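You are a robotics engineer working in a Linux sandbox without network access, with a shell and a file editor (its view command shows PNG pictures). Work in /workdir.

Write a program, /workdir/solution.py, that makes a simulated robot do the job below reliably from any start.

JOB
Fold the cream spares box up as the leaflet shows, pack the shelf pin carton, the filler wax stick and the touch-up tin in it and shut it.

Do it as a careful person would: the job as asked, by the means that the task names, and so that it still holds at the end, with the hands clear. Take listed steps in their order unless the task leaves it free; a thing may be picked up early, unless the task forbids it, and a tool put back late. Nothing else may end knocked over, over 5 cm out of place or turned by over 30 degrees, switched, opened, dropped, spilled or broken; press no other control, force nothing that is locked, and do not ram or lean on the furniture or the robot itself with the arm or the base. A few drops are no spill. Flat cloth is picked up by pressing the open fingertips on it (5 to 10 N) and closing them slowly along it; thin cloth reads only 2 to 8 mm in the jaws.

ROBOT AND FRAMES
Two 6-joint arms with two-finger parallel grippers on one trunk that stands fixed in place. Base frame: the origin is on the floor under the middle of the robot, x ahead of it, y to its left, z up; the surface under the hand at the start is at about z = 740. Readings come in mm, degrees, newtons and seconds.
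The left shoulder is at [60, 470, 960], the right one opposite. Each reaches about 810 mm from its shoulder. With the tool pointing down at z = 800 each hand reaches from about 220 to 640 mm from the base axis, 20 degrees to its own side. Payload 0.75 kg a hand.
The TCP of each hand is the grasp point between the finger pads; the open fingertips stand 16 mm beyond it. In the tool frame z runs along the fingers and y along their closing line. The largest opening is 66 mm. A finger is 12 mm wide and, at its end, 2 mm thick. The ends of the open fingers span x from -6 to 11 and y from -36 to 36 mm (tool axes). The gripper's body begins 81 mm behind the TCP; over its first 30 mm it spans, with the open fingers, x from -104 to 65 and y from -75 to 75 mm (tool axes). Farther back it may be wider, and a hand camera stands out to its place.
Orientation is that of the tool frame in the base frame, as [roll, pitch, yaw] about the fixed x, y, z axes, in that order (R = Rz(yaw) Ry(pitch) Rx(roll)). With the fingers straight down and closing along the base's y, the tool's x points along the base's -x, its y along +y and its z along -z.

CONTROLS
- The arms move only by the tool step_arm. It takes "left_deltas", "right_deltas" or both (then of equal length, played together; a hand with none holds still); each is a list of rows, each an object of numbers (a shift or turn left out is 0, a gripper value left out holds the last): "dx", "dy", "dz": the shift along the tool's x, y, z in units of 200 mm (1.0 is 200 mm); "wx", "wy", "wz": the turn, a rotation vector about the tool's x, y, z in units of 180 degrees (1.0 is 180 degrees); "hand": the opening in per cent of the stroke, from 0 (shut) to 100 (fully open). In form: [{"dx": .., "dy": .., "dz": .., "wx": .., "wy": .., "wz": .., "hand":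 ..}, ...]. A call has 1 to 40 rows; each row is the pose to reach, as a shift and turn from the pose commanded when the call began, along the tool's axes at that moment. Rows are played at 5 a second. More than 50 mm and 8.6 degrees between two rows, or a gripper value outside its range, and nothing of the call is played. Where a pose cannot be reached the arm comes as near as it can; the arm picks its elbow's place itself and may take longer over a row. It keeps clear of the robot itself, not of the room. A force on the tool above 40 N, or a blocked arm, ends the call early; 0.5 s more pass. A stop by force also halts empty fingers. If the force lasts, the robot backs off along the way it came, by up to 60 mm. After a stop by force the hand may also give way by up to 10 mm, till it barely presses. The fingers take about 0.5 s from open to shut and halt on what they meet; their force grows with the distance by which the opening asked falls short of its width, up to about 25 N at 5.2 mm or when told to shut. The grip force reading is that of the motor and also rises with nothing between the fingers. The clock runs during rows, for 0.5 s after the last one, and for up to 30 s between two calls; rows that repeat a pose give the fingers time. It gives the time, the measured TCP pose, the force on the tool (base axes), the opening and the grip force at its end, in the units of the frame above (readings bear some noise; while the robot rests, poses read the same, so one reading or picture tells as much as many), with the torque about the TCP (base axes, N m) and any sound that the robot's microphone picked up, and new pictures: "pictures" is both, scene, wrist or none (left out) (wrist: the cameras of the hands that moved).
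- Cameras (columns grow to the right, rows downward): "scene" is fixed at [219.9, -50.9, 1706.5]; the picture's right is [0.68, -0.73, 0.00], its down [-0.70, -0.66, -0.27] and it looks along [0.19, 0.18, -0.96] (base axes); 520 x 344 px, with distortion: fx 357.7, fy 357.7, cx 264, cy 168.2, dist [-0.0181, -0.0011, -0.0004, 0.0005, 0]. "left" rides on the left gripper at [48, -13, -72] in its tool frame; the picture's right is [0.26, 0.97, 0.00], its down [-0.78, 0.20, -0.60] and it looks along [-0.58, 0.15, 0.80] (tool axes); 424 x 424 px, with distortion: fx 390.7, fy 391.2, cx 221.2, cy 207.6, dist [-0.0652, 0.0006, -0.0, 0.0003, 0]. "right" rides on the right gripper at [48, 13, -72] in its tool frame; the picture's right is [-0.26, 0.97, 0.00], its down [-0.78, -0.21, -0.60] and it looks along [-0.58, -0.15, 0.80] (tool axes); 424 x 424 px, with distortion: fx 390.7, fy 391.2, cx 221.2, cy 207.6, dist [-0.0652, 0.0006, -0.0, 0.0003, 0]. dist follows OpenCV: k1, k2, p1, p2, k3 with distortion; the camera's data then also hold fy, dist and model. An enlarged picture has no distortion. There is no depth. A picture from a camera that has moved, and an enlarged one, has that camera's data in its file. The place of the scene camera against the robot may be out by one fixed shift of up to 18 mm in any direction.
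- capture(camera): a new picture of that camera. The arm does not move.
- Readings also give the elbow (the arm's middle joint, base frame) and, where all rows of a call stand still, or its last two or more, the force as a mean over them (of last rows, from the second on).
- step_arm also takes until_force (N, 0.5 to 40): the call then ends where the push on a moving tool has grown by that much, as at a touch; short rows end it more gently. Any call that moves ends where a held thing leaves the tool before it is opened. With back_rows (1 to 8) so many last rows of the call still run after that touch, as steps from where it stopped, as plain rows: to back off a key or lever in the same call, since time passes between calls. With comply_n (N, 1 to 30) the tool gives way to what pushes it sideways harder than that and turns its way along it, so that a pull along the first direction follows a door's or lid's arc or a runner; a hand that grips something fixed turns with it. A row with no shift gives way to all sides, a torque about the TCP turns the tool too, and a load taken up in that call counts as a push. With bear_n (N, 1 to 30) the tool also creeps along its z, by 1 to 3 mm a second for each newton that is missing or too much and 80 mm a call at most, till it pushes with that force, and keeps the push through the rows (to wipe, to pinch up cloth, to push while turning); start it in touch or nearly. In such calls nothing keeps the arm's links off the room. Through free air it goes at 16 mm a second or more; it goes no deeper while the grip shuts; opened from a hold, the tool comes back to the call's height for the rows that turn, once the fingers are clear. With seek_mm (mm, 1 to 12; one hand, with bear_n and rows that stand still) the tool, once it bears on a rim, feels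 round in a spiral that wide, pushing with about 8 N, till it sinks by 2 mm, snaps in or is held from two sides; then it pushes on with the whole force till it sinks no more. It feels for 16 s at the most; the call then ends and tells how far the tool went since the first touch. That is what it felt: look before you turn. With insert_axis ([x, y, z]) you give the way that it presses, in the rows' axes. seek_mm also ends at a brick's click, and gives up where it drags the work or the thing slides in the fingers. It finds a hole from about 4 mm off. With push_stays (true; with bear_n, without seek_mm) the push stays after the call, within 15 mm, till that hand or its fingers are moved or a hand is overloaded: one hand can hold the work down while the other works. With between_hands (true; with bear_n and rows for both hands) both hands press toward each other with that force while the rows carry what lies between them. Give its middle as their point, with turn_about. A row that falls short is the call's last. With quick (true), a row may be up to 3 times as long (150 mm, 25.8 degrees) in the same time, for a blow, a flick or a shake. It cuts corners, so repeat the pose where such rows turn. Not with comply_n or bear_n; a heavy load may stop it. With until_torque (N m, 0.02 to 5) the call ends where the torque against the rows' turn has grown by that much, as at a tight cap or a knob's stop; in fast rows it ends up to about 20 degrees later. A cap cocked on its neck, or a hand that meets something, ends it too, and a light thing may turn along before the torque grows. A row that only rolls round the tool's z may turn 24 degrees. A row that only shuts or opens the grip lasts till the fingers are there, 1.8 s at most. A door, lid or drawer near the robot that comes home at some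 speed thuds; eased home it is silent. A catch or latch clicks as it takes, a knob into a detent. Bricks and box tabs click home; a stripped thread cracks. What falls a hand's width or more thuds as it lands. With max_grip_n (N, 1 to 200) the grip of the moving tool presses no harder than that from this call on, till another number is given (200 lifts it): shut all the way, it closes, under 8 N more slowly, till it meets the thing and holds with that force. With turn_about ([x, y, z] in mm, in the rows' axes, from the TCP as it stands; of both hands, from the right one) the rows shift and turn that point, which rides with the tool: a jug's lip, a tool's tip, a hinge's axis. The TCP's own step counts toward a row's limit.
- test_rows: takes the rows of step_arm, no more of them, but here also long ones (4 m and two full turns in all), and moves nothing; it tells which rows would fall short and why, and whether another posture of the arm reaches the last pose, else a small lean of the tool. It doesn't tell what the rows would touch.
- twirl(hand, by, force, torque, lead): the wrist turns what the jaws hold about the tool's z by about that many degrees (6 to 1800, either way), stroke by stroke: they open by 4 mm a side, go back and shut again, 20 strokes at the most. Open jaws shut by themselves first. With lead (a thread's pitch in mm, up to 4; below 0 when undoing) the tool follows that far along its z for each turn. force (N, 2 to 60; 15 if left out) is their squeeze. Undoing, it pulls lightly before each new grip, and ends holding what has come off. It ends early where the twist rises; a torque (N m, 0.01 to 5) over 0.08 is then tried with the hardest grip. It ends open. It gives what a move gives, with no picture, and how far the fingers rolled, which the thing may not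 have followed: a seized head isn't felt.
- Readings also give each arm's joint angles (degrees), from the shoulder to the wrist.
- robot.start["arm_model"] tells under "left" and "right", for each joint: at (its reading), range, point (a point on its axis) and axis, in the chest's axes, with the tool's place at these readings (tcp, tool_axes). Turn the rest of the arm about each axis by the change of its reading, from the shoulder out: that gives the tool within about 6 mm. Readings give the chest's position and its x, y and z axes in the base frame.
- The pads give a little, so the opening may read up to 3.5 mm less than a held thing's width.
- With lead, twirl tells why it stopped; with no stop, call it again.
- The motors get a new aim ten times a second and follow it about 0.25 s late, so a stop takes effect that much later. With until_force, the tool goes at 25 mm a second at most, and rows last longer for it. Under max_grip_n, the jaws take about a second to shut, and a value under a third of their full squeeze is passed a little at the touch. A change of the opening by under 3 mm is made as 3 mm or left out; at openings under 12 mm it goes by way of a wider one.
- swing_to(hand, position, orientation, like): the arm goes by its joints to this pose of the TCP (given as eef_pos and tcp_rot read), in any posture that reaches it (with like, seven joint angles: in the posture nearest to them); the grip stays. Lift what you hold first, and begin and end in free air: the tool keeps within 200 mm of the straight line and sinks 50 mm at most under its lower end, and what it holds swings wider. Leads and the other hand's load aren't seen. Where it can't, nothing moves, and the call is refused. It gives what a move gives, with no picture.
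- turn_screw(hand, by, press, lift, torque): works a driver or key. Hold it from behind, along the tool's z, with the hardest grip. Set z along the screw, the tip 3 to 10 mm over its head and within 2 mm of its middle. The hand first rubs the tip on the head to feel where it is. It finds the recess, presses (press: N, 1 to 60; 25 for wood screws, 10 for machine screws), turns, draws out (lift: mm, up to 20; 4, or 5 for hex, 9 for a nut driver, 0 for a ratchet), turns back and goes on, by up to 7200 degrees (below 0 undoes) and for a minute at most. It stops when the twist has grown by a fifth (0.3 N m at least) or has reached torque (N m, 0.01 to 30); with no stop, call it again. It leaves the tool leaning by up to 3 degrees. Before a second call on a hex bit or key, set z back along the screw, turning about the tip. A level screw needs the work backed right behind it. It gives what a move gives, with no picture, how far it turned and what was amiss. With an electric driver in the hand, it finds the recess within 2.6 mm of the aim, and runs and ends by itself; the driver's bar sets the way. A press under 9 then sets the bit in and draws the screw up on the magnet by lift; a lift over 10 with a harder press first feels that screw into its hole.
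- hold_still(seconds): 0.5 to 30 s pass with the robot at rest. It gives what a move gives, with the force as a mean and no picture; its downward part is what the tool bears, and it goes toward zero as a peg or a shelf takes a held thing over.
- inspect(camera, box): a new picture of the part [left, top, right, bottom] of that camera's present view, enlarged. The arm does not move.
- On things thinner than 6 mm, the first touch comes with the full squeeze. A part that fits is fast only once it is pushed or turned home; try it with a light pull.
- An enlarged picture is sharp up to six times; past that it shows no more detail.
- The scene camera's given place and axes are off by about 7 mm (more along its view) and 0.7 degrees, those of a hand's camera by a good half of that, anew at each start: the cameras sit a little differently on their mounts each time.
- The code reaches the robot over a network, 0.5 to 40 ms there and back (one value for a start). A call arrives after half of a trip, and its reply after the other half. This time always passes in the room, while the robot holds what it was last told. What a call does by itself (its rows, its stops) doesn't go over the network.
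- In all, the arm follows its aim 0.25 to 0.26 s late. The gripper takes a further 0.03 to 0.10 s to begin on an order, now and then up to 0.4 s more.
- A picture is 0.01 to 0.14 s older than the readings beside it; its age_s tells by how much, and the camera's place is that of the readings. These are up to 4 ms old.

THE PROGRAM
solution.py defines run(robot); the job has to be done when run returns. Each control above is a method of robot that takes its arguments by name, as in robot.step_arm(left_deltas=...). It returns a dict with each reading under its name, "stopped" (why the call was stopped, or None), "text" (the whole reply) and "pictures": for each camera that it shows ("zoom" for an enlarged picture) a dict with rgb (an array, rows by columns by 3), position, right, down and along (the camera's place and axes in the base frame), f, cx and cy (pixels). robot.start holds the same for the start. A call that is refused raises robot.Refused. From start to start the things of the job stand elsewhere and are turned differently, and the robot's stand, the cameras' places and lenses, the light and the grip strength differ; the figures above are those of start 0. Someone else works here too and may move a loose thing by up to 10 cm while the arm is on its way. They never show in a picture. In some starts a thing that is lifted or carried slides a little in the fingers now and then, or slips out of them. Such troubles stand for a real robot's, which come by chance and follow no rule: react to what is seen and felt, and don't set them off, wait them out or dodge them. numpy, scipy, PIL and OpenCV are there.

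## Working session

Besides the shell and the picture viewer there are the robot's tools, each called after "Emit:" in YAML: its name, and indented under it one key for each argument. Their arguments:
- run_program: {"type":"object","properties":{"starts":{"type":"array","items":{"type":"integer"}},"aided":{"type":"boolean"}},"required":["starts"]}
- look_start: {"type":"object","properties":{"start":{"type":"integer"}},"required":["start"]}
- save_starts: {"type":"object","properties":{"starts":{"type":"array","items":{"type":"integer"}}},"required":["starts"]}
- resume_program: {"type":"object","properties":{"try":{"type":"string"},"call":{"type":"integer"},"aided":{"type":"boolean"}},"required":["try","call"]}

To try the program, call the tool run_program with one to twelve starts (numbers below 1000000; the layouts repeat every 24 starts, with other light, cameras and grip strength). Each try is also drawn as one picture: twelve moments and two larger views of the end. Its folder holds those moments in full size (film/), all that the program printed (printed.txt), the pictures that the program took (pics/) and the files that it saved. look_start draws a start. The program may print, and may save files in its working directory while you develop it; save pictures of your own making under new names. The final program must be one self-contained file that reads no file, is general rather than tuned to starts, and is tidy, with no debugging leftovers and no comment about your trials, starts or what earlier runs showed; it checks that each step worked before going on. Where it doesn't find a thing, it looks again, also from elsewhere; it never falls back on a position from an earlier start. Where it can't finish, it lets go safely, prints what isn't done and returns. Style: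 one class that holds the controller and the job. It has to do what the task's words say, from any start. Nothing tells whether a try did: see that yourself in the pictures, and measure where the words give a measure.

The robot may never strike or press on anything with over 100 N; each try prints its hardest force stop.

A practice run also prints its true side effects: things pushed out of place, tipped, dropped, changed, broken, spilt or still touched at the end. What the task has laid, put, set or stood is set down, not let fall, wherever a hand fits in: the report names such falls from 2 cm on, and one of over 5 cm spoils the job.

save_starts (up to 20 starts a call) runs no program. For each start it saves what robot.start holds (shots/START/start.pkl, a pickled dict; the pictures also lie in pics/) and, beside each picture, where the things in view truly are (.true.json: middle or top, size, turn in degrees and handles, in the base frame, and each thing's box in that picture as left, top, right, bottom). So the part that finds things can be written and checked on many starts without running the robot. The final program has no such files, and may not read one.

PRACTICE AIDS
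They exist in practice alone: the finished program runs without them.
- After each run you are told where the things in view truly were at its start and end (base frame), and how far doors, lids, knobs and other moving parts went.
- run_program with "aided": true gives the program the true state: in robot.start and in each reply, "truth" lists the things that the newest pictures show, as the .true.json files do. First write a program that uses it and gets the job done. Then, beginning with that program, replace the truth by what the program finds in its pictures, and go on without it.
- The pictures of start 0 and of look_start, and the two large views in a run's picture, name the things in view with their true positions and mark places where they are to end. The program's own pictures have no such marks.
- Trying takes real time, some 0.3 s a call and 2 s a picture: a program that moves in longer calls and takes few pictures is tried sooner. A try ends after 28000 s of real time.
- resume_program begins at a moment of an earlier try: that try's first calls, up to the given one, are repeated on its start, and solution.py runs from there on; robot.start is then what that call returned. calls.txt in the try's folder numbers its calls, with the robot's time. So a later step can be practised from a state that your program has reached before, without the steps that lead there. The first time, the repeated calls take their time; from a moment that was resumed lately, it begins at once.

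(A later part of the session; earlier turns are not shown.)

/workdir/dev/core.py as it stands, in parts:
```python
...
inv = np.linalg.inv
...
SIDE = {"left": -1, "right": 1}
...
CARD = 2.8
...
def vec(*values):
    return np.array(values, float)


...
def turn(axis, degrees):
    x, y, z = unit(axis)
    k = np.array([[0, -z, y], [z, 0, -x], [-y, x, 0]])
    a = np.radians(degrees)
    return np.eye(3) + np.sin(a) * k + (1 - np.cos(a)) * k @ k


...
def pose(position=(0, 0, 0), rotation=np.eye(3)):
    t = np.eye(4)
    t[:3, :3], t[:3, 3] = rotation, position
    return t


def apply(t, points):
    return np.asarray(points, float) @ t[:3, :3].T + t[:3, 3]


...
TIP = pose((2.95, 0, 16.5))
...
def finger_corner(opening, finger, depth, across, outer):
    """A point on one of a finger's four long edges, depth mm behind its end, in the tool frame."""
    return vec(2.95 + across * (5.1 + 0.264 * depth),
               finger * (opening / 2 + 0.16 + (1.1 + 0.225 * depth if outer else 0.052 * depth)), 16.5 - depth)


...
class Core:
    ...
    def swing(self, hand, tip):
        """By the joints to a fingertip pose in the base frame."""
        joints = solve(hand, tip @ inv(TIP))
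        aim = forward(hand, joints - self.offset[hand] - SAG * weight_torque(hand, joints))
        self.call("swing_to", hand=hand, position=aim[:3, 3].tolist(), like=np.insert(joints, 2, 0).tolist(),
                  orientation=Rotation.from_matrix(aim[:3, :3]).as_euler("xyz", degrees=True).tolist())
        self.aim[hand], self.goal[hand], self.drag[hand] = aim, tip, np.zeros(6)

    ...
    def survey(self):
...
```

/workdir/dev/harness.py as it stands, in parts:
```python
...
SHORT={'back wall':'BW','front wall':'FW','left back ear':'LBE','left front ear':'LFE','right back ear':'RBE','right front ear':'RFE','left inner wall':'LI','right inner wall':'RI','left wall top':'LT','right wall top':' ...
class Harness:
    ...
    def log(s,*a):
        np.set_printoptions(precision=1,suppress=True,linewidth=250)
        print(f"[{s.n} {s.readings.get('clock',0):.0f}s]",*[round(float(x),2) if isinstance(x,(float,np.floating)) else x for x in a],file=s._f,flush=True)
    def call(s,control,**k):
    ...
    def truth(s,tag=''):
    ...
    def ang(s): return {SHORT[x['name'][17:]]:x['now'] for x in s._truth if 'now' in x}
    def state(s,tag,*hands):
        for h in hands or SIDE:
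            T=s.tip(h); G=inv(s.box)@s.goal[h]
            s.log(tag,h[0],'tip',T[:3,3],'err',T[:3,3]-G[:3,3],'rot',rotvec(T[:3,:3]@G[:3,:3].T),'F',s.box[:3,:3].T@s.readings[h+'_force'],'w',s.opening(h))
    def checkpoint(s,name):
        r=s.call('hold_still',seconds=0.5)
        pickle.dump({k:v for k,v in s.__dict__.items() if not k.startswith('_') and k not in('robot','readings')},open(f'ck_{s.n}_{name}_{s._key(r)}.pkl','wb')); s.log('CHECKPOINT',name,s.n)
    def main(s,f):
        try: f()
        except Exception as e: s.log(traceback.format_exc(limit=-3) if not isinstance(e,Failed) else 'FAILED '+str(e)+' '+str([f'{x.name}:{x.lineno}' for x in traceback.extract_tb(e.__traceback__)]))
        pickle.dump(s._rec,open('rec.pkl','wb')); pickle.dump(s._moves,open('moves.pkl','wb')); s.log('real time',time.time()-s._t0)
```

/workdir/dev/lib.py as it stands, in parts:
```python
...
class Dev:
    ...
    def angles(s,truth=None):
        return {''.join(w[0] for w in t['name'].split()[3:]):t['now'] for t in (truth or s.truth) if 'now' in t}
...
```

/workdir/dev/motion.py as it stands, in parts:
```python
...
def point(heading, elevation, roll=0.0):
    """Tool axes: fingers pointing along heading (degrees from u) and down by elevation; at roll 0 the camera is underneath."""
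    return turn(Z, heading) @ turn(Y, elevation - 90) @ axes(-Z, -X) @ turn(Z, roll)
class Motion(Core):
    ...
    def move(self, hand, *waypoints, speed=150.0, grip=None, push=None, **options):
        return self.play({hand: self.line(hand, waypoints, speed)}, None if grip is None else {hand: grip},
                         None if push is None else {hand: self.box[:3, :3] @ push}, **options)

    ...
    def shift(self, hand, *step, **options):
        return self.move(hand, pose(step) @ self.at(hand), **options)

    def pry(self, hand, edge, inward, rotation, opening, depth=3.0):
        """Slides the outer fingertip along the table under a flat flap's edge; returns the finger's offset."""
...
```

View /workdir/tmp/a.png

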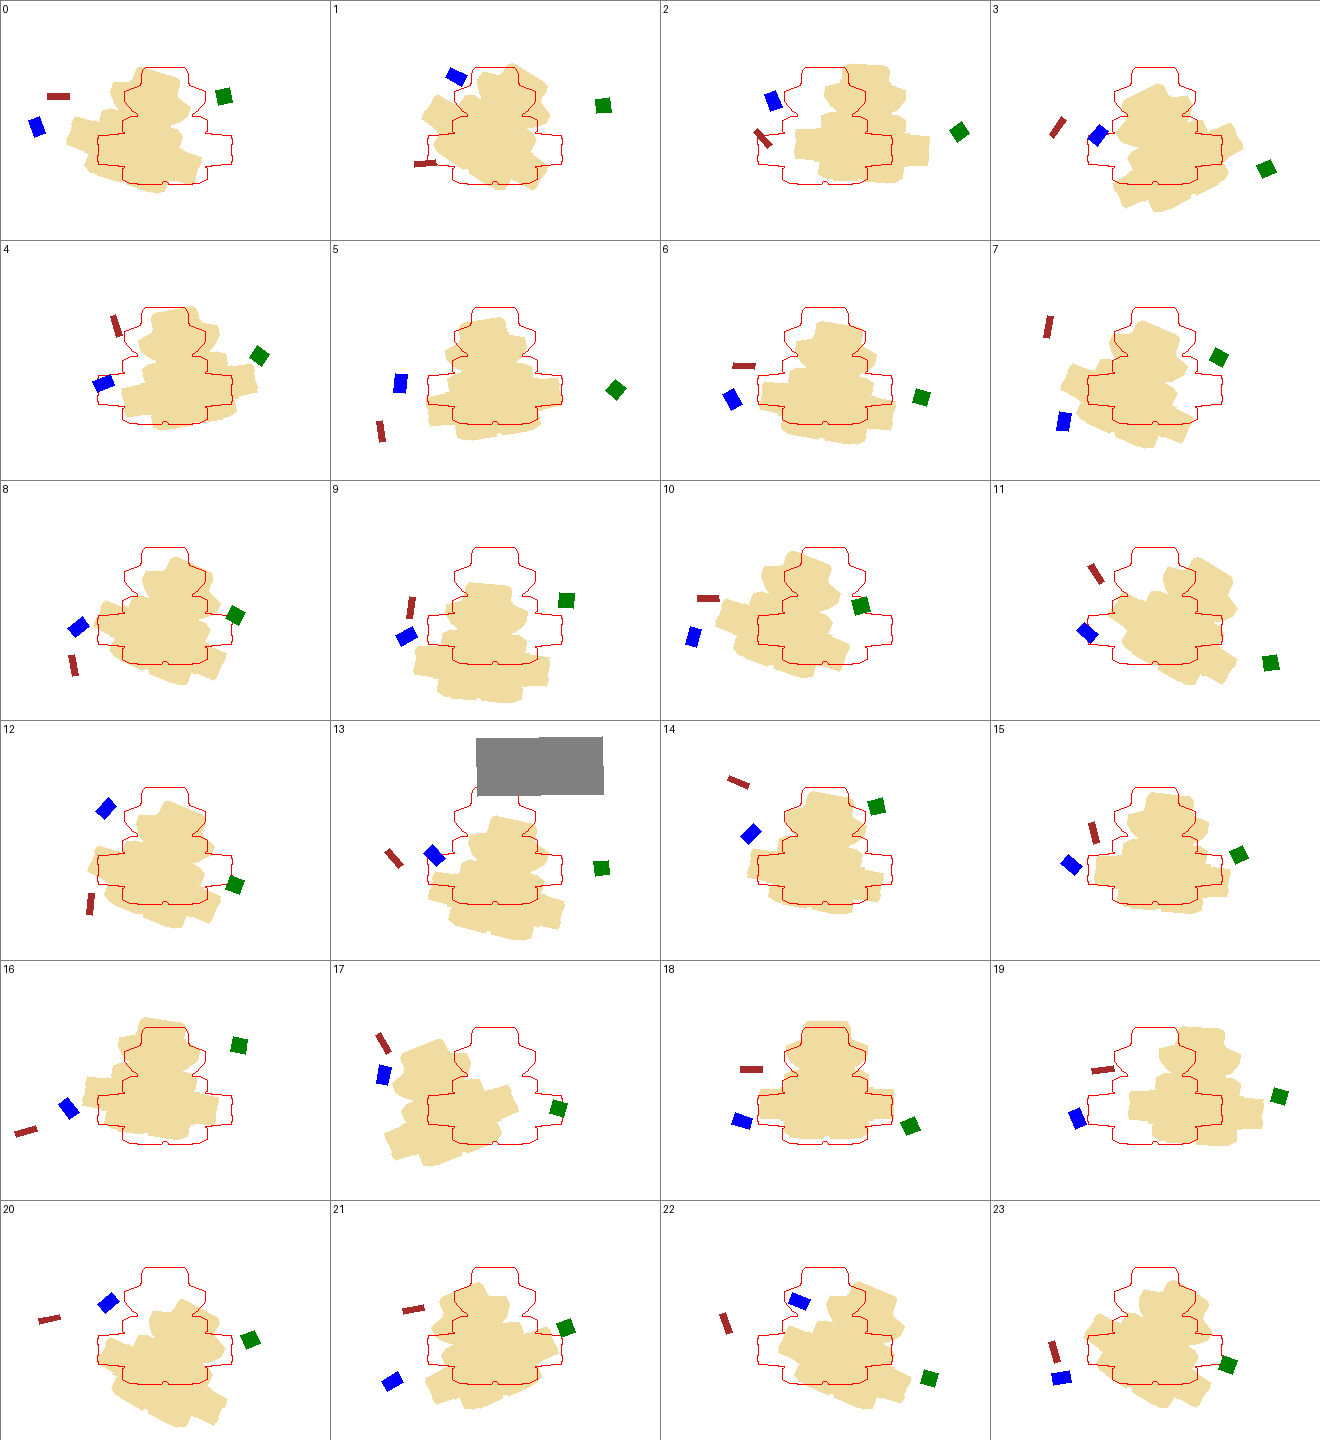

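```bash
cd /workdir && cat > dev/model.py <<'E'
from core import *


def flap(parent, hinge, heading, outline):
    """A panel: its parent, its frame when flat (x away from the crease, z inward) and its outline in that frame."""
    frame = pose((*hinge, CARD / 2), turn(Z, heading))
    corners = apply(inv(frame), [(u, v, CARD / 2) for u, v in outline])
    return parent, frame, corners if cv2.contourArea(corners[:, :2].astype(np.float32), True) > 0 else corners[::-1]


def mirrored(half):
    return half + [(-u, v) for u, v in half[::-1]]


def build_panels():
    panels = {
        "base": flap(None, (0, 0), 0, mirrored([(93.3, -54), (93.3, 54)])),
        "front wall": flap("base", (0, -54), -90, mirrored([(5.5, -106), (10.7, -115), (89.9, -115), (89.9, -54)])),
        "back wall": flap("base", (0, 54), 90, mirrored([(89.9, 54), (89.9, 115)])),
        "lid": flap("back wall", (0, 115), 90, mirrored([(82, 115), (82, 219.4)])),
        "tuck flap": flap("lid", (0, 219.4), 90,
                          mirrored([(77.8, 219.4), (77.8, 253), (76.5, 261), (71.5, 269), (64, 273.8), (56, 275.2)]))}
    ear = [(89.9, 57.5), (136.5, 57.5), (140.3, 61), (140.3, 97.5), (115.5, 111.5), (89.9, 113.3)]
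    wing = [(82, 117), (91, 119.5), (100, 123.5), (108, 129.5), (116.5, 138), (125, 149), (134.4, 162.5),
            (134.4, 195.3), (82, 213.8)]
    for side, g in SIDE.items():
        for name, parent, hinge, outline in (
                ("front ear", "front wall", (89.9, -54), [(u, -v) for u, v in ear]),
                ("back ear", "back wall", (89.9, 54), ear),
                ("lid wing", "lid", (82, 179), wing),
                ("outer wall", "base", (93.3, 0), [(93.3, -55.6), (154.25, -55.6), (154.25, 55.6), (93.3, 55.6)]),
                ("wall top", side + " outer wall", (154.25, 0),
                 [(154.25, -51.6), (161.15, -51.4), (161.15, 51.4), (154.25, 51.6)]),
                ("inner wall", side + " wall top", (161.15, 0),
                 [(161.15, -51.4), (220.7, -48.4), (220.7, 48.4), (161.15, 51.4)])):
            panels[f"{side} {name}"] = flap(parent, (g * hinge[0], hinge[1]), 90 - 90 * g,
                                            [(g * u, v) for u, v in outline])
    return panels


PANELS = build_panels()


def panel_pose(name, angles):
    """A panel's frame in the box's frame, with the creases bent by these angles."""
    parent, flat, _ = PANELS[name]
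    if parent is None:
        return flat
    return panel_pose(parent, angles) @ inv(PANELS[parent][1]) @ flat @ pose(rotation=turn(-Y, angles.get(name, 0)))


def panel_length(name):
    return PANELS[name][2][:, 0].max()


def within(outline, points):
    """Which points lie inside the polygon, seen along z."""
    a, b, p = outline[:, None, :2], np.roll(outline, -1, 0)[:, None, :2], points[None, :, :2]
    spans = (a[..., 1] > p[..., 1]) != (b[..., 1] > p[..., 1])
    crossing = a[..., 0] + (p[..., 1] - a[..., 1]) * (b[..., 0] - a[..., 0]) / (b[..., 1] - a[..., 1] + 1e-9)
    return (spans & (p[..., 0] < crossing)).sum(0) % 2 == 1


def finger_points(opening):
    """Points along the edges of both fingers, from the fingertips' frame."""
    return np.array([finger_corner(opening + 1.0 * outer, finger, depth, across, outer) - TIP[:3, 3]
                     for finger in (-1, 1) for across in (-1, 1) for outer in (0, 1) for depth in np.arange(0, 60, 0.5)])


def touch(name, angles, spot, rotation, face=-1, opening=0.0):
    """The fingertip pose at a spot of a panel with the fingers just touching its outer (-1) or inner (1) face."""
    panel = panel_pose(name, angles)
    points = finger_points(opening) @ rotation.T @ panel[:3, :3] + (*spot, 0)
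    over = within(PANELS[name][2], points)
    gap = CARD / 2 - (face * points[over if over.any() else slice(None), 2]).min()
    return pose(apply(panel, (*spot, face * gap)), rotation)
E
cat > solution.py <<'E'
import sys,os; sys.path.insert(0,'/workdir/dev')
from harness import *
from motion import *
from model import *
V=int(os.getcwd().split('_start')[-1].split('_')[0].split('/')[0])//24
class J(Harness,Motion):
    def hold(s,h,u,v,R):
        s.swing(h,s.box@pose((u,v,90),R)); s.move(h,pose((u,v,12),R),grip=0); s.move(h,touch('base',{},(u,v),R,1),speed=20); s.shift(h,0,0,0,push=-10*Z)
    def lift(s,h,name,sp,R,w=25,top=45):
        P=panel_pose(name,{}); L=panel_length(name)
        s.swing(h,s.box@pose(apply(P,(L+10,sp,70)),R))
        F=s.pry(h,apply(P,(L,sp,-CARD/2)),-P[:3,0],R,w,depth=1.5)
        def E(t,d=1.5): return pose(apply(panel_pose(name,{name:t}),(L-d,sp,0)),R)@F
        s.shift(h,0,0,0,push=-4*P[:3,0])
        s.move(h,*[E(t) for t in range(5,top+1,5)],speed=30,push=-4*panel_pose(name,{name:top})[:3,0]); s.log('at',top,s.a(name))
        s.move(h,E(top,-10),push=0*X); s.log('released',s.a(name)); assert s.a(name)>10
        s.shift(h,*(10*P[:3,0]),grip=0)
    def a(s,name): return s.ang().get(SHORT[name])
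    def sweep(s,h,name,sp,R,tgt,dwell=0):
        L=panel_length(name); a=s.a(name)
        def P(t,depth=7,off=0):
            Q=panel_pose(name,{name:t}); z=Q[:3,:3].T@R[:,2]
            r=L-7*(abs(z[0])/np.hypot(z[0],z[2]) if z[2]<0 else 1)
            return pose(Q[:3,:3]@vec(7-depth,0,-off))@touch(name,{name:t},(r,sp),R)
        s.move(h,P(a-3,-10,2),P(a-3,7,2),speed=60)
        s.move(h,*[P(t) for t in np.arange(a+10,tgt,10)],P(tgt),speed=100); s.log('at',tgt,s.a(name),'dwell',dwell); s.state('',h)
        while dwell>0: s.call('hold_still',seconds=min(dwell,30)); dwell-=30; s.log('   held',s.a(name))
        lo=max(.35*tgt,a-5)
        s.move(h,*[P(t) for t in np.arange(tgt-15,lo,-15)],P(lo),P(lo,-10),speed=100); s.log('released',s.a(name)); s.truth()
    def back(s,h,name,sp,R,tgt):
        L=panel_length(name); a=s.a(name)
        def P(t,d=0): return pose(d*panel_pose(name,{name:t})[:3,0])@touch(name,{name:t},(L-8,sp),R,1)
        s.move(h,P(a-25,25),P(a+12,25),P(a+12),*[P(t) for t in np.arange(a,tgt,-10)],P(tgt),speed=100); s.log('back at',tgt,s.a(name))
        s.move(h,*[P(t) for t in np.arange(tgt+10,a+12,10)],P(a+12),P(a+12,25),P(tgt-10,30),speed=100); s.log('released',s.a(name))
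    def go(s):
        s.survey(); s.truth(); s.checkpoint('cal')
        h='left'
        if V<5:
            s.hold('right',65,10,point(150,55,0)); name,sp,R='left back ear',-25,point(0,70,-90)
        else:
            s.hold('right',70,30,point(165,50,0)); name,sp,R='front wall',-55,turn(Y,-10)@point(90,75,90 if V==5 else -90)
            if V==7: R=turn(Y,-25)@point(90,75,90)
            if R[0,0]<0: R=R@turn(Z,180)
        s.lift(h,name,sp,R)
        seq={0:[(90,30),(90,60)],1:[(135,0),(135,10),(135,30)],2:[(170,0),(170,10),(170,30)],3:[(90,0)]*5,4:[(155,5)],5:[(90,0),(135,0),(170,0),(170,10)],6:[(135,10),(135,30)],7:[(170,5)]}[V]
        for t,d in seq: s.sweep(h,name,sp,R,t,d)
        if V in(4,7):
            a=s.a(name)
            for d in (10,20,35,50): s.back(h,name,sp,point(0,90,-90) if V==4 else point(0,65,0),a-d)
def run(robot):
    j=J(robot); j.main(j.go)
E
cat > dev/l.sh <<'E'
#!/bin/bash
N=$(ls /workdir/runs | tail -1 | cut -c1-3); for D in $(ls -dv /workdir/runs/${3:-$N}_*); do echo == $D; grep -E "${2:-.}" $D/log.txt | cut -c1-${1:-220}; done
E
```

```text
(no output)
```

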